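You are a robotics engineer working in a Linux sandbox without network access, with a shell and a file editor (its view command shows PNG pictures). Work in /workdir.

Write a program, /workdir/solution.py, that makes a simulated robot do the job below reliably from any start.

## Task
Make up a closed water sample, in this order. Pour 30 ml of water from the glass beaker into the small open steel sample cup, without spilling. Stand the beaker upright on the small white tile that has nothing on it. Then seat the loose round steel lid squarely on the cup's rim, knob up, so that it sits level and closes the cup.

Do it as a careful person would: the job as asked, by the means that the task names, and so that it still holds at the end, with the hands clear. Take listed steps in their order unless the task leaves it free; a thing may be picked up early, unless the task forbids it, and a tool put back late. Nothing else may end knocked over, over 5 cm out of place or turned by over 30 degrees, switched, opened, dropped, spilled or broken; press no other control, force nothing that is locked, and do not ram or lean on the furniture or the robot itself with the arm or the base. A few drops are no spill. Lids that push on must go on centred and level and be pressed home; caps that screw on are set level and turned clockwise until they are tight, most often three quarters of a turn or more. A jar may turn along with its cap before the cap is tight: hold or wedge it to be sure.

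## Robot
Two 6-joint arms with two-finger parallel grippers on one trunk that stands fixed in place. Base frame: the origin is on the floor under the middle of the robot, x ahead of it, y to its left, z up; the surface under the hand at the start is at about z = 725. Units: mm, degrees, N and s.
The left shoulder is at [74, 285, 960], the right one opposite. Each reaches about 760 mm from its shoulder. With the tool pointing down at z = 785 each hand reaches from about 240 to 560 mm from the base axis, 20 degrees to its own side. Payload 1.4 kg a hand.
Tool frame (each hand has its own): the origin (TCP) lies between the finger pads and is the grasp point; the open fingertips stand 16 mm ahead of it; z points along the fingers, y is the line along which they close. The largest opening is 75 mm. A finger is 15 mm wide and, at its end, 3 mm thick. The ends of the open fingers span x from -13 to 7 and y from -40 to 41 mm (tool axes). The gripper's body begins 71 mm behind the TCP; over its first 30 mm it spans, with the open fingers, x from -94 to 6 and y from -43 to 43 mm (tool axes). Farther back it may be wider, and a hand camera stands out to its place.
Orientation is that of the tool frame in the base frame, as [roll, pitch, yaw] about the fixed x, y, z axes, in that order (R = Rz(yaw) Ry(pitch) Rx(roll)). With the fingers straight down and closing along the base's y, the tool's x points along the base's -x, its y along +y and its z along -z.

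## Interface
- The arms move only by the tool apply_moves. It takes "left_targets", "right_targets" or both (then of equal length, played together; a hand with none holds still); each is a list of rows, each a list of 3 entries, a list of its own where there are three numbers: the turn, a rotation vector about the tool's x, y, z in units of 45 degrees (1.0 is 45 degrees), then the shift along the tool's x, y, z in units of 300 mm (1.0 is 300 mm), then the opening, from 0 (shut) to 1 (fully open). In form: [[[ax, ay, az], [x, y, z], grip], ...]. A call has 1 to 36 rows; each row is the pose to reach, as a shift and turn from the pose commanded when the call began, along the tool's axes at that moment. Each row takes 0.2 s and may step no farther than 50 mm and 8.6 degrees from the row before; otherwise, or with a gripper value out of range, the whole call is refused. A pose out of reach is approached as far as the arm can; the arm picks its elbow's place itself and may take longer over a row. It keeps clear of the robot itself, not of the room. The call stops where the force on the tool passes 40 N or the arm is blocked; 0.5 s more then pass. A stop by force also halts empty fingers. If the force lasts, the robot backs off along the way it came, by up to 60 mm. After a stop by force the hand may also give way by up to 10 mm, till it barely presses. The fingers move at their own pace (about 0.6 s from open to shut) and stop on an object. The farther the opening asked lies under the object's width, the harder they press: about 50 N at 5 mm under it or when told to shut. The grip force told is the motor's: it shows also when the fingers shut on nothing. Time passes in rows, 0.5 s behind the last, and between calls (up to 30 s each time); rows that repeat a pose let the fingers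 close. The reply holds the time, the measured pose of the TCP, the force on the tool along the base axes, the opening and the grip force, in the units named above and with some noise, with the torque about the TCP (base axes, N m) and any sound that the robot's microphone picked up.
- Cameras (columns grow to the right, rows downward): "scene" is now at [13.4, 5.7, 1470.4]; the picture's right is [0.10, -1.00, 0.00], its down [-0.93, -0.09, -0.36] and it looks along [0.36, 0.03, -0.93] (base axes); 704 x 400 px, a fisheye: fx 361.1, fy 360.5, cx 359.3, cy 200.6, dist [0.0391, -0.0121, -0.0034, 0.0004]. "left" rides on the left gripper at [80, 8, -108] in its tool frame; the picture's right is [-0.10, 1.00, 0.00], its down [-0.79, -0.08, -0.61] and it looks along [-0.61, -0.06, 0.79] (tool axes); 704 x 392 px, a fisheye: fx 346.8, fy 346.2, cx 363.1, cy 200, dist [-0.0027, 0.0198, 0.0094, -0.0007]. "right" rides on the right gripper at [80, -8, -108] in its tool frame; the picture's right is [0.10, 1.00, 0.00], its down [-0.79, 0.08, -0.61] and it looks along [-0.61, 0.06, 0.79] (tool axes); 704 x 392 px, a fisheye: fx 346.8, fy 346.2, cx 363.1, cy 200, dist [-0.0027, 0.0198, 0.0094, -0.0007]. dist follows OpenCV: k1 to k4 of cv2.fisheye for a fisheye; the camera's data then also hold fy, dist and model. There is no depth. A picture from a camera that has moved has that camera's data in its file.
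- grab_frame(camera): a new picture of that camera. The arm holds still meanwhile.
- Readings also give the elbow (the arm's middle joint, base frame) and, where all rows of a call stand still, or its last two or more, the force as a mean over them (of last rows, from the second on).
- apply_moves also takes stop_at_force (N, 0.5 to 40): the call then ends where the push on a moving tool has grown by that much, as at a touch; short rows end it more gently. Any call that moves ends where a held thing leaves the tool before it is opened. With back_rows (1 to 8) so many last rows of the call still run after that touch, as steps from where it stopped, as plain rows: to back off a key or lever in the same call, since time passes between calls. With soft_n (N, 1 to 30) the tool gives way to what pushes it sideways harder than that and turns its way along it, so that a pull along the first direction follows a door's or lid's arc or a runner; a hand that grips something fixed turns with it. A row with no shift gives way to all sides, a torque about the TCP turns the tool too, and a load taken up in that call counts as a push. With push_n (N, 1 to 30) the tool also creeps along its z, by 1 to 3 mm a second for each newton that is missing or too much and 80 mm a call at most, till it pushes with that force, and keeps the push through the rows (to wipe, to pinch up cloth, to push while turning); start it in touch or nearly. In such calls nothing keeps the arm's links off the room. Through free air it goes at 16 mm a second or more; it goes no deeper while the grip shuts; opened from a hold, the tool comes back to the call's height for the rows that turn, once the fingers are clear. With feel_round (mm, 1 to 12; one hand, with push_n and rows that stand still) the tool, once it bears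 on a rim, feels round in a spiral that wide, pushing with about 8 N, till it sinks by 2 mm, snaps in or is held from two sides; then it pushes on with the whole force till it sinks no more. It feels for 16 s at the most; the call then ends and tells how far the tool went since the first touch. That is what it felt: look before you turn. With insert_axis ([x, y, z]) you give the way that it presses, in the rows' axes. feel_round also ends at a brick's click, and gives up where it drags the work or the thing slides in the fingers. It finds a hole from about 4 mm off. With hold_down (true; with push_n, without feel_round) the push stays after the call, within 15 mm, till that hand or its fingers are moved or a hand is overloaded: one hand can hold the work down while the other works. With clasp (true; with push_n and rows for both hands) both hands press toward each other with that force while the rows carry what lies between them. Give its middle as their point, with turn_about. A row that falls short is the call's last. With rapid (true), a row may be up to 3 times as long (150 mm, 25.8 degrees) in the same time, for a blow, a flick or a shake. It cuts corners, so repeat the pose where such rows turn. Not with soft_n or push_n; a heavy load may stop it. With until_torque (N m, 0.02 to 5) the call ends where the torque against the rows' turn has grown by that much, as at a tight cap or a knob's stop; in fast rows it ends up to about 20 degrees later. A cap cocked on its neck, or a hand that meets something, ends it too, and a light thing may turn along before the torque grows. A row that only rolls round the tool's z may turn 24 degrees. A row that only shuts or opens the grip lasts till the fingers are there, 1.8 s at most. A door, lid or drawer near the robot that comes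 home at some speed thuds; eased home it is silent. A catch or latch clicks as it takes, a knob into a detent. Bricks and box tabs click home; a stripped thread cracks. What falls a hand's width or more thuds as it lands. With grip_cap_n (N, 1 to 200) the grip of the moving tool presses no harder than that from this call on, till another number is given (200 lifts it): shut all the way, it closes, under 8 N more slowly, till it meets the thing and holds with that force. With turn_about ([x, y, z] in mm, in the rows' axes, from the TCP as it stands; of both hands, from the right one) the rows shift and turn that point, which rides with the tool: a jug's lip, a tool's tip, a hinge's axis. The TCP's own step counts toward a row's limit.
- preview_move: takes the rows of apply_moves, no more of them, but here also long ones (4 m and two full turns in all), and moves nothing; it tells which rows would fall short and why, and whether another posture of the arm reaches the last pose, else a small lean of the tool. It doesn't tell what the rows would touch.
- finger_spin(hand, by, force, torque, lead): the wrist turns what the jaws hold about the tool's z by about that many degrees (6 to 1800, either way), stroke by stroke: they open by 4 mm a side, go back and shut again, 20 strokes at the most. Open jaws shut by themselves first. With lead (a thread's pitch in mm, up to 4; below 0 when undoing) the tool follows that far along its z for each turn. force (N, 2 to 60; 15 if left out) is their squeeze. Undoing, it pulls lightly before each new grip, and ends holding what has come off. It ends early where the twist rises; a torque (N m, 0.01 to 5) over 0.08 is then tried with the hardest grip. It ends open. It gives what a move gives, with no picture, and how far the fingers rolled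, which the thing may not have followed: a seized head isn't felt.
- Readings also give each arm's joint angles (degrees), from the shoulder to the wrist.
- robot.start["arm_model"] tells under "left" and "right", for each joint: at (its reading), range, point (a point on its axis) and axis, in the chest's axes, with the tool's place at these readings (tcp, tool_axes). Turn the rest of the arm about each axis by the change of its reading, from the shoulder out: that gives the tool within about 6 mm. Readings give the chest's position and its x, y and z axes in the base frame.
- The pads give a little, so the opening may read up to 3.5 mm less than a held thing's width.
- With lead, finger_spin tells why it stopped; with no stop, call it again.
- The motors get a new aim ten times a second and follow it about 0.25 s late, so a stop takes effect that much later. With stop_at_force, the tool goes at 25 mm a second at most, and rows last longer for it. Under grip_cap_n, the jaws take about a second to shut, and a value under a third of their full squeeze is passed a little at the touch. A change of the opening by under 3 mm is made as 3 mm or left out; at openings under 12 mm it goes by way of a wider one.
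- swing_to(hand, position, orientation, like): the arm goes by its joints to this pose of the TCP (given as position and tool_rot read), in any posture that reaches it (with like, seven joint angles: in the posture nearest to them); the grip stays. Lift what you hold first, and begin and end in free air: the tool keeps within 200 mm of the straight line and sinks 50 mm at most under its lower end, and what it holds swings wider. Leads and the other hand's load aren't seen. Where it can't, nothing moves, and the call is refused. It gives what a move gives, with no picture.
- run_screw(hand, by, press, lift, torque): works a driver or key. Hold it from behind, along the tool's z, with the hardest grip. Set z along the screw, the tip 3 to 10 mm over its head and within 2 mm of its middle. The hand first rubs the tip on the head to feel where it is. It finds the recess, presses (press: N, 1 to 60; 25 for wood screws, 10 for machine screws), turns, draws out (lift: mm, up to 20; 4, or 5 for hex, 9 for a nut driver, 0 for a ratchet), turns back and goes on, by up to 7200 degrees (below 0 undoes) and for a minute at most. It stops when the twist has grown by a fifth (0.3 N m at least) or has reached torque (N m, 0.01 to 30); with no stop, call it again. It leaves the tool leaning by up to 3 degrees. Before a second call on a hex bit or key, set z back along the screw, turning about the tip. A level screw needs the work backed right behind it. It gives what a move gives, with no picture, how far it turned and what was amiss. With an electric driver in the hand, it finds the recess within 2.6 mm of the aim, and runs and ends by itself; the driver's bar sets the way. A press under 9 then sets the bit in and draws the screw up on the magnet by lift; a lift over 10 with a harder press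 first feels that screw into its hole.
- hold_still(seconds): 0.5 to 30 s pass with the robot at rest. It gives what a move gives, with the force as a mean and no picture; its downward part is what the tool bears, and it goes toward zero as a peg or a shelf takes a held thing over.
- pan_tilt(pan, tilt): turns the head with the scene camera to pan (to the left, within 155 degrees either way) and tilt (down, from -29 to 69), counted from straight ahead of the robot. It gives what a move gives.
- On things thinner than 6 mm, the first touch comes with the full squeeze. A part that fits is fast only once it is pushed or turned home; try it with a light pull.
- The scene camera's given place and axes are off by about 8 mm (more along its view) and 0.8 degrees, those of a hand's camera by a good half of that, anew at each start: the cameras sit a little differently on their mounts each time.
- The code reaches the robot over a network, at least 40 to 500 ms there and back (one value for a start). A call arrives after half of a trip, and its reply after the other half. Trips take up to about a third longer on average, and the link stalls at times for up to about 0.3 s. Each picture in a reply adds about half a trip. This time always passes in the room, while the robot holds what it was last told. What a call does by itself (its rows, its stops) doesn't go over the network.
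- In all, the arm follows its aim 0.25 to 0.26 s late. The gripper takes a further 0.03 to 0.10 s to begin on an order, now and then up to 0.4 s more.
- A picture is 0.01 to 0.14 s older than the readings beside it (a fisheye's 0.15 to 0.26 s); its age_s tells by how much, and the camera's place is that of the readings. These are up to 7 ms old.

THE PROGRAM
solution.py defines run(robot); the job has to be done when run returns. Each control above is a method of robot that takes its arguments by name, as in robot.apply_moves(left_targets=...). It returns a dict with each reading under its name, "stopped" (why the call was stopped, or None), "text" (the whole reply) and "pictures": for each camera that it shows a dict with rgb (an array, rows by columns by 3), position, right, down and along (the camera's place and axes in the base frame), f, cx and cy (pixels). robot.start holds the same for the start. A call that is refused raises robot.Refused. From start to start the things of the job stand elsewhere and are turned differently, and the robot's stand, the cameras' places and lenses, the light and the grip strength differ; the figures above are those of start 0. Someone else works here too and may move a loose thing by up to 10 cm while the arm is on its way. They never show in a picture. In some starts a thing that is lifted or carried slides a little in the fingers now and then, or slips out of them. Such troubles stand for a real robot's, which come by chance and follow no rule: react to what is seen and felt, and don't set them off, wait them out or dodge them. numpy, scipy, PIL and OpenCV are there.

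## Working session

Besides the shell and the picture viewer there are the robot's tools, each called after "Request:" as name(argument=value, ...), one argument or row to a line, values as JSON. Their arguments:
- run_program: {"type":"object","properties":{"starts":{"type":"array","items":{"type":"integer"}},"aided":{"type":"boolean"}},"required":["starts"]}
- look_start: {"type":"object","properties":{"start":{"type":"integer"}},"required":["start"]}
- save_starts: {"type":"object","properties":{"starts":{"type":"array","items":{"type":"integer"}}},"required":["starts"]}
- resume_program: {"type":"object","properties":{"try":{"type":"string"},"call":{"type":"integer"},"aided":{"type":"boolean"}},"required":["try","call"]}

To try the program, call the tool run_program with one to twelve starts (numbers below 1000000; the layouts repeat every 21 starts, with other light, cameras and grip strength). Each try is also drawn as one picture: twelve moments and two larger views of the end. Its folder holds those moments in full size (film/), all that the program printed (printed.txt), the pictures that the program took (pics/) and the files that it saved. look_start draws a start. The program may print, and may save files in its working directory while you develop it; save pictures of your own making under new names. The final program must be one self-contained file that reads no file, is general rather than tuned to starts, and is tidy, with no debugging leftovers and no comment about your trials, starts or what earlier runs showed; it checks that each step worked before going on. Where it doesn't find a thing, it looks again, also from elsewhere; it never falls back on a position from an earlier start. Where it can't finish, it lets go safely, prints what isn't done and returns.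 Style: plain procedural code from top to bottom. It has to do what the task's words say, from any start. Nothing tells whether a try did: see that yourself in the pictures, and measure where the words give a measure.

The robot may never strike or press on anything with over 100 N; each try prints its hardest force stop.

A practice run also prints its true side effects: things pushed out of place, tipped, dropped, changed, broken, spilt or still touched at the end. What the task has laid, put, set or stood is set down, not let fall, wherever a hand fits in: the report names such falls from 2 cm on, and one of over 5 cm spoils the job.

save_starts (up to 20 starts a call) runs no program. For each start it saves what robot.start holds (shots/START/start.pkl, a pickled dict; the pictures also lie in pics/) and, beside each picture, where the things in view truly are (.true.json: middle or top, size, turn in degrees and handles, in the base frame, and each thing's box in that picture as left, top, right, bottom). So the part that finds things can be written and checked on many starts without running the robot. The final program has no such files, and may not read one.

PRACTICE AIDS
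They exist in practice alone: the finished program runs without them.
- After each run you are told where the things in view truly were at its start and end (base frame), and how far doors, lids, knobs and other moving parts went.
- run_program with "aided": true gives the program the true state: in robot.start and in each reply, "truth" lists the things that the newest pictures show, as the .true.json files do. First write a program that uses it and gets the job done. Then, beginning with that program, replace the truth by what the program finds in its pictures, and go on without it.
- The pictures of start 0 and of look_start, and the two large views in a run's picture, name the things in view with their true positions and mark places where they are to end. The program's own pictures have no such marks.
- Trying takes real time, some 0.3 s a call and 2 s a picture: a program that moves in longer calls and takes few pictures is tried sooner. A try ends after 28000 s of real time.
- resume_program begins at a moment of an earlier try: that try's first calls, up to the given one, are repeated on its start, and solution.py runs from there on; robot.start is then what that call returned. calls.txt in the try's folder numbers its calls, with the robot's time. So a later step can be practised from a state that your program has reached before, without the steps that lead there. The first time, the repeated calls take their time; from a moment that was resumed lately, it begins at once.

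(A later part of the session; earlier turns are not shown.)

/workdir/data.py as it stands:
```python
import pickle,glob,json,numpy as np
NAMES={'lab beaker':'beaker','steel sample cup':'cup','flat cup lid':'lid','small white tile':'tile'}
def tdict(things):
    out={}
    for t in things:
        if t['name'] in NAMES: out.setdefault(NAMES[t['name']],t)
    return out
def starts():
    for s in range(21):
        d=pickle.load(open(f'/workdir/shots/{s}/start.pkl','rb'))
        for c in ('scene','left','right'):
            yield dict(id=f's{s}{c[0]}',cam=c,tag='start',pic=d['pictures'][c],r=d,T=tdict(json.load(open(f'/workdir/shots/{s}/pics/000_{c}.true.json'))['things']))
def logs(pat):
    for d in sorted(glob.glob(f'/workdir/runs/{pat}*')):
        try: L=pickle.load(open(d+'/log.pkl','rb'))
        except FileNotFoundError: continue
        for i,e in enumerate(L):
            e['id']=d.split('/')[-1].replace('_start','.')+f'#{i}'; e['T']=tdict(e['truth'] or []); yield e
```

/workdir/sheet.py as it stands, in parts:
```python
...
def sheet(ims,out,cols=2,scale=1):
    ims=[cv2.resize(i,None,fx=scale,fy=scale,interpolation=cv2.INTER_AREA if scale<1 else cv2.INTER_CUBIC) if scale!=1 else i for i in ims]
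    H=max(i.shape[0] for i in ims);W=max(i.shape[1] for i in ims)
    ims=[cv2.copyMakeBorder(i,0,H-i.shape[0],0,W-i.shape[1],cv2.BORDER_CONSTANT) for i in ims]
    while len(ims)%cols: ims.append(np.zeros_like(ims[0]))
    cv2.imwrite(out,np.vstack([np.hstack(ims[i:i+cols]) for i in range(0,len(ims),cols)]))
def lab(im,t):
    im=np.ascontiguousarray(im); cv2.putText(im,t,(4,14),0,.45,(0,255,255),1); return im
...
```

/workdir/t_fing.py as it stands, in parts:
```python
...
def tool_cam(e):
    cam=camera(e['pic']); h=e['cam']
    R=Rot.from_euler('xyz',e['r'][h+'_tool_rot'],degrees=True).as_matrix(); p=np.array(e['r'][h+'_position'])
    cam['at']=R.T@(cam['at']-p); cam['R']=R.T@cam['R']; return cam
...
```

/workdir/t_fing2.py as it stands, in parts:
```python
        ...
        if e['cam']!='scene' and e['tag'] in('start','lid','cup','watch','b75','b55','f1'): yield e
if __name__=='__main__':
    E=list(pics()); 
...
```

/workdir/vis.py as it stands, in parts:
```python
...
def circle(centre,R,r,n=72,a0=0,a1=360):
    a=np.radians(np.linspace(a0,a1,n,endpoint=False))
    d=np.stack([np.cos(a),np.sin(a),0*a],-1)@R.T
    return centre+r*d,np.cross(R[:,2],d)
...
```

View /workdir/view/s.png

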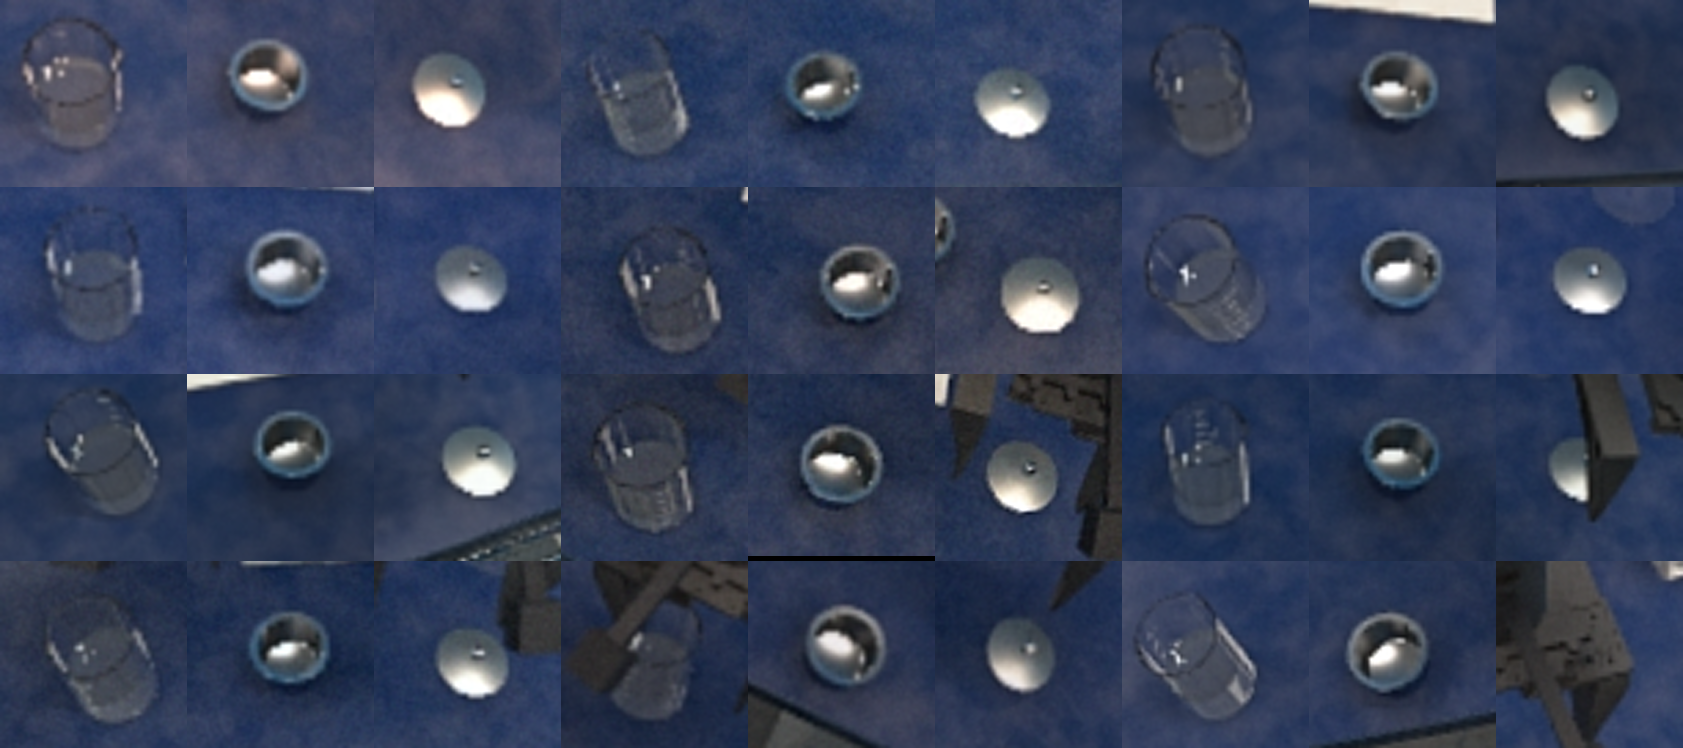

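```bash
cd /workdir; cat > see.py <<'E'
import cv2
import numpy as np
from scipy.spatial.transform import Rotation

UP = np.array([0.0, 0.0, 1.0])
LEVEL = np.eye(3)
BENCH = 725.0
BEAKER_R, BEAKER_H, RIM_R, SPOUT = 35.0, 94.0, 34.8, 4.0
CUP_R, CUP_IN, CUP_H = 30.0, 24.9, 41.0
LID_R, LID_H, KNOB_R, KNOB_H = 32.0, 4.0, 5.5, 15.0
TILE_HALF, TILE_H = np.array([105.0, 68.0]), 6.0


def turn(degrees):
    return Rotation.from_rotvec(np.array(degrees, float), degrees=True).as_matrix()


def turn_of(R):
    return Rotation.from_matrix(R).as_rotvec(degrees=True)


def unit(v):
    return v / (np.linalg.norm(v, axis=-1, keepdims=True) + 1e-12)


def heading(azimuth):
    a = np.radians(azimuth)
    return np.stack([np.cos(a), np.sin(a), 0 * a], -1)


def azimuth(v):
    return np.degrees(np.arctan2(v[1], v[0]))


def camera(picture):
    rgb = picture["rgb"].astype(np.float32)
    log = cv2.GaussianBlur(np.log(rgb + 15), (0, 0), 0.8)
    gy, gx = np.gradient(log, axis=(0, 1))
    size = (gx * gx + gy * gy).sum(-1)
    size += 5 * np.median(size)
    step = np.dstack([(gx * gx - gy * gy).sum(-1) / size, 2 * (gx * gy).sum(-1) / size])
    xy, xx = np.gradient(gx.mean(-1))
    yy = np.gradient(gy.mean(-1), axis=0)
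    bend = np.hypot(xx - yy, 2 * xy)
    dark = np.dstack([xx - yy, 2 * xy]) / np.hypot(bend, 3 * np.median(bend))[..., None]
    axes = np.array([picture["right"], picture["down"], picture["along"]]).T
    return dict(rgb=rgb, soft=cv2.GaussianBlur(rgb, (0, 0), 0.6), step=step, dark=dark,
                blue=log[..., 2] - log[..., 0], light=log.mean(-1),
                at=np.array(picture["position"], float), R=Rotation.from_matrix(axes).as_matrix(),
                f=np.array([picture["f"], picture["fy"]]), c=np.array([picture["cx"], picture["cy"]]),
                k=picture["dist"])


def project(cam, points):
    q = (points - cam["at"]) @ cam["R"]
    r = np.hypot(q[..., 0], q[..., 1]) + 1e-9
    t = np.arctan2(r, q[..., 2])
    t2, k = t * t, cam["k"]
    d = t * (1 + t2 * (k[0] + t2 * (k[1] + t2 * (k[2] + t2 * k[3]))))
    return q[..., :2] * (d / r)[..., None] * cam["f"] + cam["c"]


def sample(image, uv):
    return cv2.remap(image, uv.astype(np.float32), None, cv2.INTER_LINEAR)


def across(cam, points, tangents):
    uv = project(cam, points)
    t = unit(project(cam, points + 0.1 * tangents) - uv)
    return uv, t, t[:, ::-1] * [1, -1]


def ring(centre, R, radius, angles):
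    out = heading(angles) @ R.T
    return centre + np.reshape(radius, (-1, 1)) * out, np.cross(R[:, 2], out)


def segment(a, b, n):
    return np.linspace(a, b, n), np.tile(unit(b - a), (n, 1))


ROUND = np.arange(0, 360, 7.5)


def cup_shape(cam, centre, R):
    return [(*ring(centre, R, radius, ROUND), "step") for radius in (CUP_R, CUP_IN)]


def lid_shape(cam, centre, R):
    knob = centre + KNOB_H * R[:, 2]
    z = unit(cam["at"] - knob)
    x = unit(np.cross(z, cam["R"][:, 0]))
    return [(*ring(centre, R, LID_R, ROUND), "step"),
            (*ring(knob, np.array([x, np.cross(z, x), z]).T, KNOB_R, ROUND[::4]), "step")]


def beaker_shape(cam, centre, R):
    eye = (cam["at"] - centre) @ R
    half = np.degrees(np.arccos(min(BEAKER_R / np.hypot(eye[0], eye[1]), 0.9)))
    sides = ring(centre, R, BEAKER_R, azimuth(eye) + np.array([-half, half]))[0]
    foot = ring(centre - (BEAKER_H - 0.5) * R[:, 2], R, BEAKER_R - 0.5, azimuth(eye) + np.linspace(-half, half, 24))
    return [(*ring(centre, R, RIM_R, ROUND), "dark"), (*foot, "step"),
            *[(*segment(p - 8 * R[:, 2], p - 90 * R[:, 2], 20), "step") for p in sides]]


def tile_shape(cam, centre, R):
    corners = [centre + R[:, :2] @ (TILE_HALF * s) for s in ((1, 1), (-1, 1), (-1, -1), (1, -1))]
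    return [(*segment(0.95 * a + 0.05 * b, 0.05 * a + 0.95 * b, 14), "step")
            for a, b in zip(corners, corners[1:] + corners[:1])]


def grid(*spans):
    axes = [np.linspace(-half, half, 2 * int(np.ceil(half / step)) + 1) for half, step in spans]
    return np.stack(np.meshgrid(*axes, indexing="ij"), -1).reshape(-1, len(spans))


def match(cam, curves, shifts):
    total = []
    for points, tangents, kind in curves:
        n = across(cam, points, tangents)[2]
        double = np.stack([n[:, 0] ** 2 - n[:, 1] ** 2, 2 * n[:, 0] * n[:, 1]], -1)
        total.append(np.concatenate([(sample(cam[kind], project(cam, points + part[:, None])) * double).sum(-1)
                                     for part in np.array_split(shifts, len(shifts) // 4000 + 1)]))
    return np.hstack(total).mean(1)


def edges(cam, points, tangents, kind, reach):
    uv, t, n = across(cam, points, tangents)
    s = np.arange(-reach - 2, reach + 2.01, 0.5)
    p = np.mean([sample(cam["soft"], uv[:, None] + s[:, None] * n[:, None] + k * t[:, None])
                 for k in (-1.2, 0, 1.2)], 0)
    if kind == "step":
        g = np.linalg.norm(p[:, 5:-3] - p[:, 3:-5] + 0.5 * (p[:, 6:-2] - p[:, 2:-6]), axis=-1)
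    else:
        g = np.maximum((np.minimum(p[:, 8:], p[:, :-8]) - p[:, 4:-4]).sum(-1), 0)
    s, row = s[4:-4], np.arange(len(uv))
    clear = g ** 2 / (g ** 2 + 12.0 ** 2)
    peak = (g[:, 1:-1] >= g[:, :-2]) & (g[:, 1:-1] > g[:, 2:])
    i = 1 + (peak * (clear * g ** 0.3 * np.exp(-(s / reach) ** 2))[:, 1:-1]).argmax(1)
    a, b, c = g[row, i - 1], g[row, i], g[row, i + 1]
    offset = s[i] + np.clip(0.25 * (a - c) / np.minimum(a - 2 * b + c, -1e-6), -0.5, 0.5)
    seen = (uv > 4).all(1) & (uv < np.array(cam["rgb"].shape[1::-1]) - 5).all(1) & peak.any(1)
    return uv + offset[:, None] * n, n, seen * clear[row, i]


def fit(cam, shape, centre, R, slack, reaches=(5, 4, 3, 2, 2)):
    def curves(x):
        return shape(cam, centre + x[:3], R @ turn(x[3:]))

    def misfit(x):
        return ((project(cam, np.concatenate([c[0] for c in curves(x)])) - found) * normal).sum(1)

    x, prior = np.zeros(6), 1 / np.array(slack, float) ** 2
    for reach in reaches:
        found, normal, clear = map(np.concatenate, zip(*[edges(cam, *c, reach) for c in curves(x)]))
        r = misfit(x)
        J = np.stack([(misfit(x + 0.1 * e) - r) / 0.1 for e in np.eye(6)], 1)
        d = np.zeros(6)
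        for scale in reach / np.array([1, 2, 3, 3]):
            w = clear / (1 + ((r + J @ d) / scale) ** 2) ** 2
            d = -np.linalg.solve(J.T @ (w[:, None] * J) + np.diag(prior), J.T @ (w * r) + prior * x)
        x = x + d
    return centre + x[:3], R @ turn(x[3:]), float(np.mean(clear * np.exp(-((r + J @ d) / 0.9) ** 2)))
E
cat > t_sur.py <<'E'
from see import *
from data import *
import itertools,time
def patch(cam,layer,centres,offsets):
    return np.concatenate([sample(cam[layer],project(cam,offsets+part[:,None])) for part in np.array_split(centres,len(centres)//4000+1)])
SH=dict(cup=(cup_shape,CUP_H),lid=(lid_shape,LID_H),beaker=(beaker_shape,BEAKER_H))
def cands(cam,kind,n=4):
    shape,h=SH[kind]; out=[]
    for b in grid((300,100),(450,100),(0,1))+[470,-60,BENCH+h]:
        sh=grid((50,2.5),(50,2.5),(0,1)); s=match(cam,shape(cam,b,LEVEL),sh); out.append((s.max(),b+sh[s.argmax()]))
    return sorted(out,key=lambda o:-o[0])
def feats(cam,kind,p):
    foot=np.array([p[0],p[1],BENCH])
    around=sample(cam['blue'],project(cam,ring(foot,LEVEL,70,ROUND)[0])[None])[0]
    ins=np.concatenate([ring(p,LEVEL,r,ROUND[::2])[0] for r in(10,15,20)])
    li=sample(cam['light'],project(cam,ins)[None])[0]; lo=sample(cam['light'],project(cam,ring(foot,LEVEL,70,ROUND)[0])[None])[0]
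    return 'b%.2f d%.2f s%.2f'%(np.percentile(around,35),np.percentile(li,20)-np.median(lo),li.std())
if __name__=='__main__':
  for e in itertools.chain(logs('009'),starts()):
    if e['cam']!='scene': continue
    cam=camera(e['pic']); t0=time.time(); line=e['id'].ljust(9)
    for k in SH:
        if k not in e['T']: continue
        C=cands(cam,k); t=np.array(e['T'][k]['centre'])
        good=[c for c in C if np.hypot(*(c[1]-t)[:2])<30][:1]; bad=[c for c in C if np.hypot(*(c[1]-t)[:2])>=30][0]
        line+=f' | {k} '+(f"{good[0][0]:.2f} {feats(cam,k,good[0][1])}" if good else '-'*22)+f" / {bad[0]:.2f} {feats(cam,k,bad[1])}"
    print(line,'%.1fs'%(time.time()-t0))
E
python3 t_sur.py
```

```text
009.21#0  | cup 0.64 b0.36 d-0.22 s0.42 / 0.54 b0.26 d0.39 s0.30 | lid 0.80 b0.34 d0.36 s0.32 / 0.67 b0.36 d-0.01 s0.38 | beaker 0.49 b0.34 d-0.00 s0.13 / 0.42 b0.30 d-0.24 s0.39 4.4s
009.22#0  | cup 0.59 b0.58 d-0.21 s0.42 / 0.55 b0.48 d0.60 s0.27 | lid 0.76 b0.54 d0.42 s0.30 / 0.65 b0.59 d-0.20 s0.45 | beaker 0.59 b0.52 d-0.09 s0.10 / 0.38 b-0.05 d1.09 s0.06 5.5s
009.23#0  | cup 0.60 b0.46 d-0.10 s0.42 / 0.58 b0.38 d0.53 s0.33 | lid 0.84 b0.44 d0.43 s0.34 / 0.68 b0.48 d-0.15 s0.46 | beaker 0.57 b0.49 d0.03 s0.08 / 0.41 b0.17 d0.26 s0.35 4.9s
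009.24#0  | cup 0.64 b0.55 d-0.18 s0.43 / 0.53 b0.65 d0.41 s0.29 | lid 0.74 b0.66 d0.37 s0.27 / 0.60 b0.60 d0.07 s0.40 | beaker 0.45 b0.64 d-0.04 s0.11 / 0.40 b0.05 d-1.21 s0.20 4.9s
009.25#0  | cup 0.67 b0.41 d-0.04 s0.42 / 0.54 b0.30 d0.49 s0.33 | lid 0.75 b0.31 d0.40 s0.34 / 0.62 b0.43 d0.00 s0.42 | beaker 0.47 b0.47 d0.01 s0.14 / 0.36 b-0.11 d1.11 s0.01 4.8s
009.26#0  | cup 0.70 b0.57 d-0.28 s0.45 / 0.52 b0.63 d0.46 s0.31 | lid 0.83 b0.73 d0.38 s0.29 / 0.65 b0.56 d-0.02 s0.41 | beaker 0.60 b0.53 d-0.01 s0.18 / 0.40 b0.58 d0.24 s0.31 4.9s
s0s       | cup 0.69 b0.61 d-0.36 s0.48 / 0.56 b0.50 d0.43 s0.30 | lid 0.81 b0.55 d0.34 s0.32 / 0.68 b0.62 d-0.36 s0.54 | beaker 0.52 b0.55 d-0.04 s0.17 / 0.45 b0.22 d-0.41 s0.18 4.2s
s1s       | cup 0.60 b0.61 d-0.13 s0.41 / 0.56 b0.05 d0.53 s0.31 | lid 0.46 b-0.01 d0.40 s0.41 / 0.65 b0.62 d-0.11 s0.41 | beaker 0.45 b0.52 d-0.05 s0.10 / 0.35 b-0.02 d1.09 s0.07 4.9s
s2s       | cup 0.74 b0.53 d-0.26 s0.44 / 0.58 b0.39 d0.49 s0.32 | lid 0.83 b0.43 d0.42 s0.32 / 0.69 b0.52 d-0.21 s0.52 | beaker 0.52 b0.53 d0.08 s0.11 / 0.43 b0.11 d0.29 s0.34 5.3s
s3s       | cup 0.68 b0.39 d-0.20 s0.47 / 0.53 b0.45 d0.43 s0.31 | lid 0.79 b0.47 d0.39 s0.29 / 0.64 b0.45 d-0.11 s0.49 | beaker 0.48 b0.44 d-0.02 s0.14 / 0.40 b-0.14 d-1.33 s0.08 5.6s
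s4s       | cup 0.72 b0.42 d-0.22 s0.49 / 0.44 b-0.02 d-0.85 s0.17 | lid ---------------------- / 0.64 b0.47 d-0.09 s0.45 | beaker 0.70 b0.52 d0.02 s0.14 / 0.41 b-0.03 d-0.98 s0.11 5.3s
s5s       | cup 0.69 b0.44 d-0.17 s0.50 / 0.50 b0.45 d0.40 s0.34 | lid 0.80 b0.41 d0.45 s0.31 / 0.61 b0.46 d-0.27 s0.50 | beaker 0.56 b0.43 d-0.09 s0.18 / 0.42 b-0.08 d-1.06 s0.10 5.0s
s6s       | cup 0.71 b0.55 d-0.15 s0.42 / 0.63 b0.42 d0.51 s0.30 | lid 0.80 b0.43 d0.38 s0.32 / 0.73 b0.55 d-0.18 s0.43 | beaker 0.64 b0.39 d0.04 s0.11 / 0.45 b-0.12 d-1.17 s0.07 5.4s
s7s       | cup 0.80 b0.57 d-0.28 s0.48 / 0.64 b0.51 d0.46 s0.33 | lid 0.82 b0.51 d0.36 s0.32 / 0.71 b0.57 d-0.27 s0.51 | beaker 0.62 b0.44 d0.05 s0.09 / 0.42 b0.14 d-0.30 s0.41 5.6s
s8s       | cup 0.66 b0.57 d-0.27 s0.48 / 0.43 b0.44 d0.72 s0.07 | lid 0.38 b0.55 d-0.38 s0.52 / 0.68 b0.60 d-0.24 s0.51 | beaker 0.62 b0.64 d0.03 s0.11 / 0.39 b-0.01 d-1.26 s0.19 5.2s
s9s       | cup 0.75 b0.63 d-0.30 s0.47 / 0.66 b0.63 d0.47 s0.31 | lid 0.77 b0.63 d0.38 s0.29 / 0.71 b0.36 d-0.33 s0.51 | beaker 0.43 b0.59 d-0.03 s0.22 / 0.41 b0.02 d-1.06 s0.11 4.8s
s10s      | cup 0.76 b0.50 d-0.26 s0.48 / 0.59 b0.54 d0.43 s0.30 | lid 0.81 b0.57 d0.42 s0.27 / 0.67 b0.48 d-0.25 s0.48 | beaker 0.58 b0.56 d0.01 s0.06 / 0.39 b-0.07 d-1.19 s0.15 4.7s
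s11s      | cup 0.65 b0.60 d-0.19 s0.42 / 0.55 b0.57 d0.46 s0.32 | lid 0.78 b0.57 d0.41 s0.31 / 0.61 b0.61 d-0.13 s0.41 | beaker 0.58 b0.50 d-0.00 s0.15 / 0.35 b-0.02 d1.24 s0.01 4.9s
s12s      | cup 0.71 b0.58 d-0.20 s0.48 / 0.61 b0.53 d0.57 s0.31 | lid 0.83 b0.55 d0.44 s0.31 / 0.70 b0.58 d-0.22 s0.50 | beaker 0.57 b0.63 d-0.03 s0.05 / 0.41 b0.03 d1.11 s0.03 4.5s
s13s      | cup 0.74 b0.57 d-0.16 s0.43 / 0.56 b0.10 d0.64 s0.07 | lid 0.42 b0.51 d-0.15 s0.57 / 0.64 b0.52 d-0.18 s0.47 | beaker 0.62 b0.51 d0.08 s0.13 / 0.41 b-0.05 d-0.01 s0.08 4.9s
s14s      | cup 0.74 b0.35 d-0.25 s0.53 / 0.62 b0.53 d0.46 s0.31 | lid 0.84 b0.58 d0.41 s0.29 / 0.67 b0.40 d-0.20 s0.54 | beaker 0.49 b0.47 d0.07 s0.15 / 0.39 b-0.03 d0.33 s0.34 5.2s
s15s      | cup 0.59 b0.00 d-0.01 s0.47 / 0.43 b-0.01 d0.36 s0.32 | lid ---------------------- / 0.56 b0.00 d0.05 s0.48 | beaker 0.61 b0.55 d-0.03 s0.19 / 0.36 b-0.04 d-0.47 s0.31 5.2s
s16s      | cup 0.68 b0.53 d-0.25 s0.43 / 0.39 b-0.00 d-0.57 s0.14 | lid 0.28 b0.55 d-0.35 s0.59 / 0.67 b0.51 d-0.26 s0.47 | beaker 0.51 b0.49 d-0.02 s0.04 / 0.41 b0.49 d-0.26 s0.42 5.5s
s17s      | cup 0.67 b0.47 d-0.16 s0.45 / 0.41 b-0.03 d-0.02 s0.11 | lid ---------------------- / 0.65 b0.51 d0.00 s0.41 | beaker 0.63 b0.48 d0.08 s0.10 / 0.49 b-0.04 d-0.03 s0.08 5.5s
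s18s      | cup 0.77 b0.53 d-0.19 s0.44 / 0.55 b0.48 d0.46 s0.28 | lid 0.85 b0.55 d0.45 s0.30 / 0.71 b0.55 d-0.17 s0.46 | beaker 0.57 b0.57 d0.07 s0.12 / 0.46 b0.35 d0.23 s0.31 5.5s
s19s      | cup 0.69 b0.44 d-0.24 s0.51 / 0.59 b0.51 d0.43 s0.31 | lid 0.79 b0.22 d0.46 s0.29 / 0.69 b0.50 d-0.16 s0.50 | beaker 0.57 b0.51 d0.01 s0.11 / 0.40 b0.55 d0.32 s0.31 5.4s
s20s      | cup 0.67 b0.54 d-0.15 s0.42 / 0.56 b0.40 d0.49 s0.31 | lid 0.80 b0.45 d0.45 s0.33 / 0.68 b0.56 d-0.14 s0.45 | beaker 0.59 b0.47 d0.02 s0.13 / 0.43 b-0.04 d-1.25 s0.10 5.1s
```

```bash
cd /workdir; cat > t1.py <<'E'
from data import *
from see import *
from sheet import *
ims=[]
import itertools
for e in itertools.chain(logs('00[4-9]')):
    if 'lid' not in e['T'] or e['cam']=='scene': continue
    cam=camera(e['pic']); c=np.array(e['T']['lid']['centre']); v=cam['at']-c; d=np.linalg.norm(v); el=np.degrees(np.arcsin(v[2]/d))
    u=project(cam,c).astype(int)
    if (el<32 and d<450 or d<210) and 40<u[0]<660 and 40<u[1]<350:
        n=int(55*346/d); im=e['pic']['rgb'][max(0,u[1]-n):u[1]+n,max(0,u[0]-n):u[0]+n,::-1]
        ims.append((d if el<32 else 500+d,lab(cv2.resize(np.ascontiguousarray(im[::-1,::-1]),(410,410),interpolation=cv2.INTER_CUBIC),f"{e['id']} el {el:.0f} d {d:.0f}")))
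ims.sort(key=lambda a:a[0]); print(len(ims))
sheet([i for d,i in ims[:6]+ims[-2:]],'view/s.png',4)
E
python3 t1.py
```

```text
51
```

View /workdir/view/s.png

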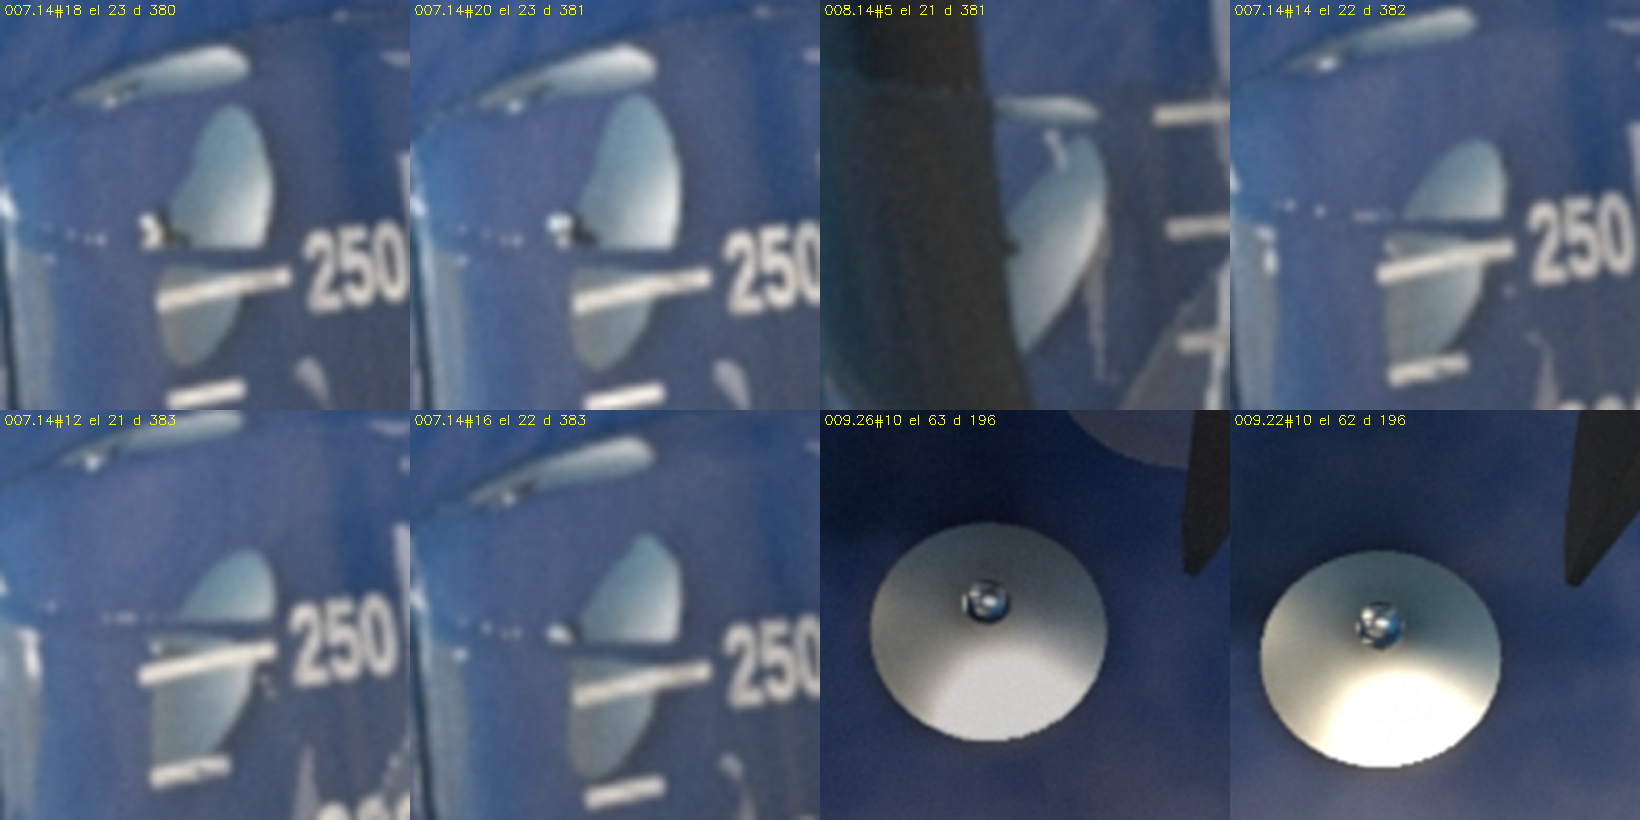

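```bash
cd /workdir; cat >> see.py <<'E'


def plausible(cam, kind, centre):
    around = project(cam, ring(centre * [1, 1, 0] + BENCH * UP, LEVEL, 70, ROUND)[0])[None]
    inside = sample(cam["light"], project(cam, ring(centre, LEVEL, np.resize([10, 15, 20], 48), ROUND)[0])[None])
    paler = np.percentile(inside, 20) - np.median(sample(cam["light"], around))
    on_bench = np.percentile(sample(cam["blue"], around), 50) > 0.15
    like = dict(lid=paler > 0.2, cup=paler < 0.2 and inside.std() > 0.2, beaker=inside.std() < 0.27)[kind]
    return 0.15 * on_bench + 0.15 * like


def candidates(cam, shape, centre, blocks, shifts):
    found = []
    for block in centre + blocks:
        score = match(cam, shape(cam, block, LEVEL), shifts)
        found.append((score.max(), block + shifts[score.argmax()]))
    return sorted(found, key=lambda f: -f[0])


def track(cam, shape, centre, R, span, slack):
    z = unit(centre - cam["at"])
    x = unit(np.cross(cam["R"][:, 1], z))
    distance = np.linalg.norm(centre - cam["at"])
    shifts = grid((span, distance / 300), (span, distance / 300), (span, distance / 40)) @ [x, np.cross(z, x), z]
    score = match(cam, shape(cam, centre, R), shifts)
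    return fit(cam, shape, centre + shifts[score.argmax()], R, slack)
E
cat > draw.py <<'E'
from see import *
from sheet import sheet,lab
def draw(cam,curves,size=330,m=14,text=''):
    uv=project(cam,np.concatenate([p[0] for p in curves]))
    lo=np.maximum(uv.min(0).astype(int)-m,0);hi=uv.max(0).astype(int)+m
    im=np.clip(cam['rgb'][lo[1]:hi[1],lo[0]:hi[0],::-1],0,255).astype(np.uint8)
    sc=size/max(im.shape); im=cv2.resize(im,None,fx=sc,fy=sc,interpolation=cv2.INTER_CUBIC)
    for p in uv: cv2.circle(im,tuple(np.round((p-lo+.5)*sc-.5).astype(int)),1,(0,0,255),-1)
    return lab(im,text)
E
cat > t_bk.py <<'E'
from draw import *
from data import *
import time
np.set_printoptions(precision=1,suppress=True,linewidth=170)
ims=[];prof=[]
for e in logs('009'):
    if e['cam']!='left' or e['tag'] not in('b75','b55','b35','pre'): continue
    cam=camera(e['pic']); t=np.array(e['T']['beaker']['centre']); t[2]=BENCH+BEAKER_H; t0=time.time()
    if e['tag']=='b75':
        C=candidates(cam,beaker_shape,t,grid((120,60),(120,60),(0,1)),grid((30,1.5),(30,1.5),(16,8)))
        F=[fit(cam,beaker_shape,c,LEVEL,[20,20,20,5,5,.01]) for s,c in C[:3]]
        c,R,q=max(F,key=lambda f:f[2]); print(np.array([100*s for s,c in C[:4]]),[round(f[2],2) for f in F])
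    else: c,R,q=track(cam,beaker_shape,c,R,14,[10,10,10,3,3,.01])
    print(e['id'],e['tag'],c-t,turn_of(R),'%.2f'%q,'%.1fs'%(time.time()-t0))
    ims.append(draw(cam,beaker_shape(cam,c,R),400,text=e['id']))
    if e['tag']=='b75':
        sp=e['T']['beaker']['yaw']-180; A=np.arange(-60,61,2.); rr=np.arange(28,44,.25)
        P=np.stack([ring(c,R,r,sp+A)[0] for r in rr]); prof.append(cv2.resize(np.clip(sample(cam['rgb'],project(cam,P))[::-1,:,::-1]*2,0,255).astype(np.uint8),(280,192),interpolation=cv2.INTER_CUBIC))
sheet(ims[:12],'view/a.png',6); sheet(prof,'view/b.png',6)
a,b=cv2.imread('view/a.png'),cv2.imread('view/b.png'); W=max(a.shape[1],b.shape[1])
cv2.imwrite('view/s.png',np.vstack([cv2.copyMakeBorder(i,0,0,0,W-i.shape[1],0) for i in(a,b)]))
E
python3 t_bk.py
```

```text
[38.7 25.2 25.1 23.8] [0.4, 0.25, 0.25]
009.21#14 b75 [ 17.1 -27.2 -19.2] [-0.5 -0.3 -0. ] 0.40 3.8s
009.21#15 b55 [ 18.7 -28.7  -5.6] [-2.8 -2.6  0. ] 0.32 0.2s
009.21#16 b35 [ 10.1 -18.6  11.6] [-2.1 -2.5  0. ] 0.40 0.2s
009.21#17 pre [-0.2 -8.6 20.5] [-2.3 -3.8  0. ] 0.54 0.2s
[46.4 36.2 26.8 18.8] [0.53, 0.45, 0.21]
009.22#14 b75 [11.9 -9.   1.9] [-2.  -2.9  0. ] 0.53 3.6s
009.22#15 b55 [12.8 -6.5 10.5] [-2.  -3.2  0. ] 0.44 0.2s
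009.22#16 b35 [ 6.6 -4.6 16. ] [-2.3 -3.4  0. ] 0.52 0.2s
009.22#17 pre [ 4.7 -2.4 14.9] [-2.4 -3.3 -0. ] 0.39 0.2s
[38.3 25.9 24.  22.6] [0.4, 0.28, 0.31]
009.23#14 b75 [ 19.5 -19.1 -19.1] [-0.7 -0.6  0. ] 0.40 3.8s
009.23#15 b55 [  7.6 -15.9   3.7] [-1.7 -1.9  0. ] 0.39 0.2s
009.23#16 b35 [  6.2 -16.4  11.9] [ 0.2 -1.   0. ] 0.46 0.2s
009.23#17 pre [ 14.3 -22.   19.4] [-2.4 -2.9 -0. ] 0.19 0.2s
[41.9 30.9 26.6 19.9] [0.53, 0.17, 0.13]
009.24#14 b75 [ -1.3  10.6 -10.1] [ 2.1  2.3 -0. ] 0.53 3.8s
009.24#15 b55 [  1.7   8.1 -12.9] [ 1.7  0.6 -0. ] 0.51 0.2s
009.24#16 b35 [  6.2   4.5 -16.2] [ 2.3  0.9 -0. ] 0.31 0.2s
009.24#17 pre [ 10.2   1.1 -19.1] [2.7 2.7 0. ] 0.44 0.2s
[38.  19.5 19.4 18.6] [0.54, 0.19, 0.14]
009.25#14 b75 [-3.3 -6.3  2. ] [-2.   1.3  0. ] 0.54 3.7s
009.25#15 b55 [-1.7 -4.7  2.9] [-2.   1.2  0. ] 0.62 0.2s
009.25#16 b35 [ 1.4 -6.7  2.2] [-1.2  1.8 -0. ] 0.40 0.2s
009.25#17 pre [ 0.6 -1.7 -0.4] [-2.1  1.3  0. ] 0.43 0.2s
[34.1 29.1 26.4 26.2] [0.37, 0.55, 0.32]
009.26#14 b75 [-3.1  8.7 -8.5] [ 3.9 -1.6 -0. ] 0.55 3.3s
009.26#15 b55 [ -8.4   4.6 -15.7] [ 3.1 -0.4  0. ] 0.40 0.2s
009.26#16 b35 [-11.3 -14.1 -22.2] [3.1 2.  0.1] 0.32 0.2s
009.26#17 pre [-17.3  -7.2 -20.3] [3.7 1.7 0.1] 0.33 0.2s
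```

View /workdir/view/s.png

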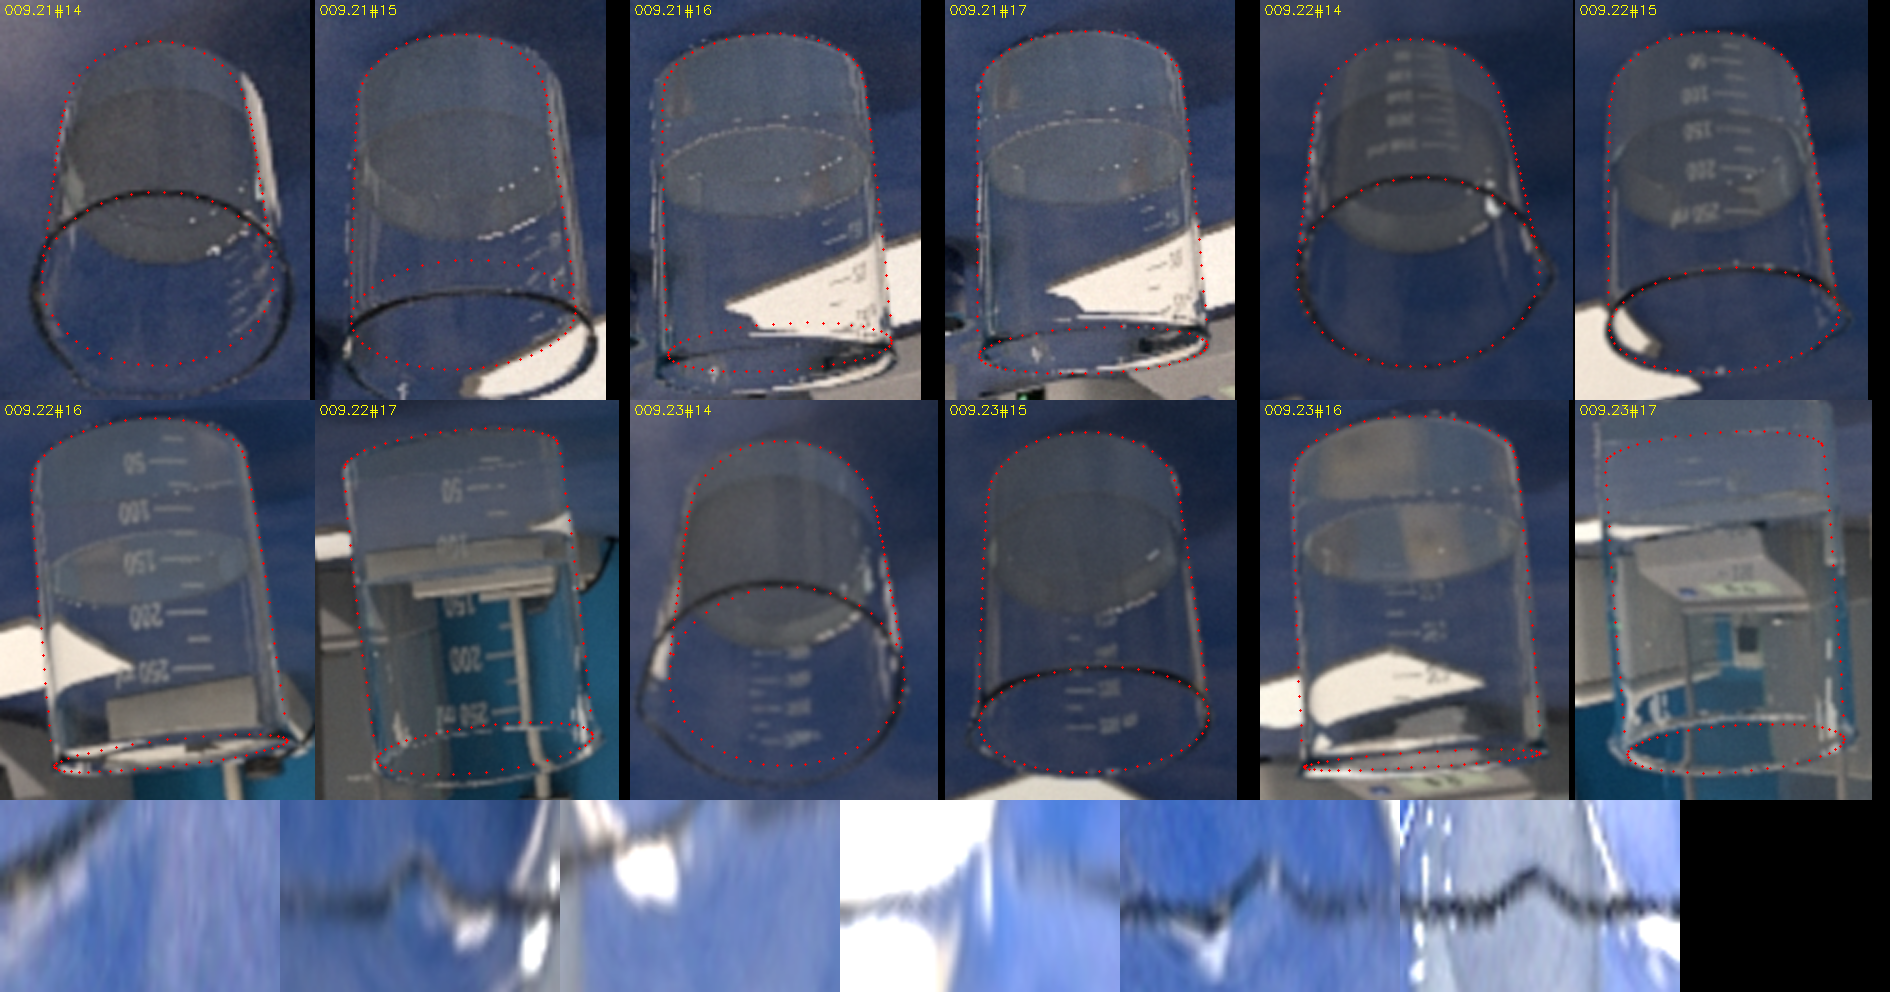

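```bash
cd /workdir; python3 - <<'E'
s=open('see.py').read()
i=s.index('def track(')
s=s[:i]+'''def track(cam, shape, centre, R, span, lean, slack):
    z = unit(centre - cam["at"])
    x = unit(np.cross(cam["R"][:, 1], z))
    distance = np.linalg.norm(centre - cam["at"])
    shifts = grid((span, distance / 260), (span, distance / 260), (span, distance / 40)) @ [x, np.cross(z, x), z]
    found = []
    for tilt in grid((lean, 2), (lean, 2), (0, 1)):
        score = match(cam, shape(cam, centre, R @ turn(tilt)), shifts)
        found.append((score.max(), centre + shifts[score.argmax()], R @ turn(tilt)))
    found.sort(key=lambda f: -f[0])
    return max((fit(cam, shape, *f[1:], slack) for f in found[:3]), key=lambda f: f[2])


FINGER = np.array([[[6.2, 37.5, 15.5], [-4.8, 37.5, 15.5]], [[-8.8, 37.5, 11.6], [-26.8, 37.5, -12.0]],
                   [[8.2, 39.4, 12.2], [8.2, 43.0, -7.8]], [[8.2, 43.8, -12.8], [8.2, 53.2, -35.8]]])


def finger_shape(cam, centre, R):
    return [(*segment(*(centre + (edge * [1, side, 1]) @ R.T), 12), "step") for side in (-1, 1) for edge in FINGER]


def rim_shape(cam, centre, R):
    return [(*ring(centre, R, RIM_R, ROUND), "dark")]
'''
open('see.py','w').write(s)
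E
cat > t_bk.py <<'E'
from draw import *
from data import *
import time
np.set_printoptions(precision=1,suppress=True,linewidth=170)
def pose(r,h): return np.array(r[h+'_position'],float),Rotation.from_euler('xyz',r[h+'_tool_rot'],degrees=True).as_matrix()
def mount(e):
    cam=camera(e['pic']); p,R=pose(e['r'],e['cam'])
    c,_,q=track(cam,finger_shape,p,R,16,0,[10,10,10,.01,.01,.01]); return R.T@(c-p),q
if __name__=='__main__':
  ims=[];prof=[]
  for e in logs('009'):
    if e['tag']=='f1': print(e['id'],e['cam'],*mount(e))
    if e['cam']!='left' or e['tag'] not in('b75','b55','b35','pre'): continue
    cam=camera(e['pic']); t=np.array(e['T']['beaker']['centre']); t[2]=BENCH+BEAKER_H; t0=time.time()
    if e['tag']=='b75': m,q=mount(e); print('mount',m,q)
    cam['at']-=pose(e['r'],'left')[1]@m
    if e['tag']=='b75':
        C=candidates(cam,rim_shape,t,grid((120,60),(120,60),(0,1)),grid((30,1.5),(30,1.5),(24,6)))
        F=[track(cam,beaker_shape,c,LEVEL,2,6,[20,20,20,5,5,.01]) for s,c in C[:2]]
        c,R,q=max(F,key=lambda f:f[2]); print(np.array([100*s for s,c in C[:4]]),[round(f[2],2) for f in F])
    else: c,R,q=track(cam,beaker_shape,c,R,12,2,[10,10,10,3,3,.01])
    print(e['id'],e['tag'],c-t,turn_of(R),'%.2f'%q,'%.1fs'%(time.time()-t0))
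    ims.append(draw(cam,beaker_shape(cam,c,R),330,text=e['id']))
  sheet(ims,'view/s.png',8)
E
python3 t_bk.py
```

```text
009.21#1 left [ 0.3  2.  -1.7] 0.6399343669897365
009.21#2 right [ 3.3 -3.6 -6.5] 0.5048856194782719
009.21#7 left [ 0.4  1.9 -1.5] 0.6633337259970395
009.21#8 right [ 2.9 -3.7 -6.6] 0.5111704233358025
mount [ 0.7  2.1 -1.5] 0.6416783861095237
[37.5 36.5 27.8 25.6] [0.6, 0.12]
009.21#14 b75 [  5.7 -15.9   5.1] [-2.1 -3.4  0. ] 0.60 4.2s
009.21#15 b55 [  5.2 -16.5  13.4] [-1.5 -3.6  0. ] 0.58 1.0s
009.21#16 b35 [ -1.8 -12.   19.8] [-3.  -3.6 -0. ] 0.51 1.1s
009.21#17 pre [ -0.3 -11.4  20. ] [-2.2 -3.7  0. ] 0.54 1.2s
009.22#1 left [-3.5  2.   1.6] 0.539112844978236
009.22#2 right [ 3.9  2.7 -2. ] 0.8492479414594319
009.22#7 left [-3.6  2.   2.1] 0.5264857356846722
009.22#8 right [ 4.2  2.3 -1.7] 0.819661393845934
mount [-3.7  1.4  2.9] 0.5894183194221334
[46.6 38.6 33.1 30.2] [0.46, 0.06]
009.22#14 b75 [ 24.1 -13.9  -7.1] [0.7 5.2 0.1] 0.46 4.1s
009.22#15 b55 [14.8 -7.8 11.2] [-1.   3.3  0.1] 0.41 0.7s
009.22#16 b35 [11.4 -6.3 11.9] [-1.4  3.   0.1] 0.51 1.0s
009.22#17 pre [ 0.6 -3.  13.6] [-2.1 -2.5  0.2] 0.39 1.0s
009.23#1 left [ 0.1 -3.   4.2] 0.6618779856209199
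009.23#2 right [-7.8 -3.  -5.9] 0.8281673091345988
009.23#7 left [-0.1 -3.1  4.8] 0.6192995661069228
009.23#8 right [-7.7 -3.1 -6. ] 0.8181267210550546
mount [-1.  -2.6  4.8] 0.7808062572975301
[46.4 29.2 29.1 28.8] [0.48, 0.09]
009.23#14 b75 [ 5.9 -9.   5.2] [-1.7 -3.5  0. ] 0.48 4.0s
009.23#15 b55 [  5.6 -11.3   7.4] [-1.8 -2.1  0. ] 0.39 0.9s
009.23#16 b35 [-0.3 -5.4 16.1] [-3.8 -2.8 -0. ] 0.46 1.0s
009.23#17 pre [-0.9 -6.2 12.1] [-1.9 -2.   0. ] 0.43 1.0s
009.24#1 left [ 2.3 -0.4 -0.8] 0.7558287486536619
009.24#2 right [-3.   3.4  2.6] 0.8400290259367987
009.24#7 left [ 2.3 -0.4 -0.8] 0.7481795089570035
009.24#8 right [-3.1  3.2  2.9] 0.8587300422944533
mount [ 1.7 -0.6 -1.5] 0.6808134873666338
[56.4 37.1 31.3 29.3] [0.57, 0.08]
009.24#14 b75 [ 0.6 10.9 -9.5] [3.1 0.9 0. ] 0.57 3.6s
009.24#15 b55 [  3.9   7.3 -13.2] [1.7 0.6 0. ] 0.51 0.9s
009.24#16 b35 [  8.3   3.8 -15.6] [2.3 0.9 0. ] 0.31 1.1s
009.24#17 pre [ 12.4   0.2 -18.5] [2.7 2.7 0.1] 0.44 1.0s
009.25#1 left [-2.8 -1.8 -4.7] 0.6951815218572205
009.25#2 right [ 2.3 -0.5 -2.6] 0.7017482684917314
009.25#7 left [-4.  -2.1 -3.5] 0.7461467873563604
009.25#8 right [ 2.  -0.6 -2.6] 0.7174157739672321
mount [-4.  -2.7 -3.2] 0.7205627556081019
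[39.5 36.9 31.4 31. ] [0.54, 0.08]
009.25#14 b75 [-4.8 -2.3 -1.8] [-2.1  1.3 -0. ] 0.54 3.5s
009.25#15 b55 [-1.8 -1.6 -2. ] [-2.   1.2 -0. ] 0.62 0.9s
009.25#16 b35 [ 3.9 -5.  -2.3] [-0.5  3.  -0.1] 0.43 0.9s
009.25#17 pre [ 2.   0.6 -5.5] [-2.1  1.2 -0. ] 0.43 0.9s
009.26#1 left [ 4.3 -3.2  1.8] 0.780367759942321
009.26#2 right [ 4.6  2.  -1.2] 0.7021406200258548
009.26#7 left [ 4.6 -3.5  2.3] 0.7682480584191755
009.26#8 right [ 4.3  2.1 -0.4] 0.6447014585770998
mount [ 4.2 -3.7  1.9] 0.807344783143772
[39.3 37.2 27.  25. ] [0.56, 0.11]
009.26#14 b75 [ 2.1  7.8 -5.7] [ 3.9 -1.6  0. ] 0.56 4.1s
009.26#15 b55 [ -3.9   4.7 -11.7] [ 3.3 -0.3  0.1] 0.40 1.2s
009.26#16 b35 [ -6.4 -14.9 -18.1] [1.8 2.2 0.1] 0.35 1.2s
009.26#17 pre [-11.3 -11.7 -16.7] [3.1 1.7 0.1] 0.36 1.1s
```

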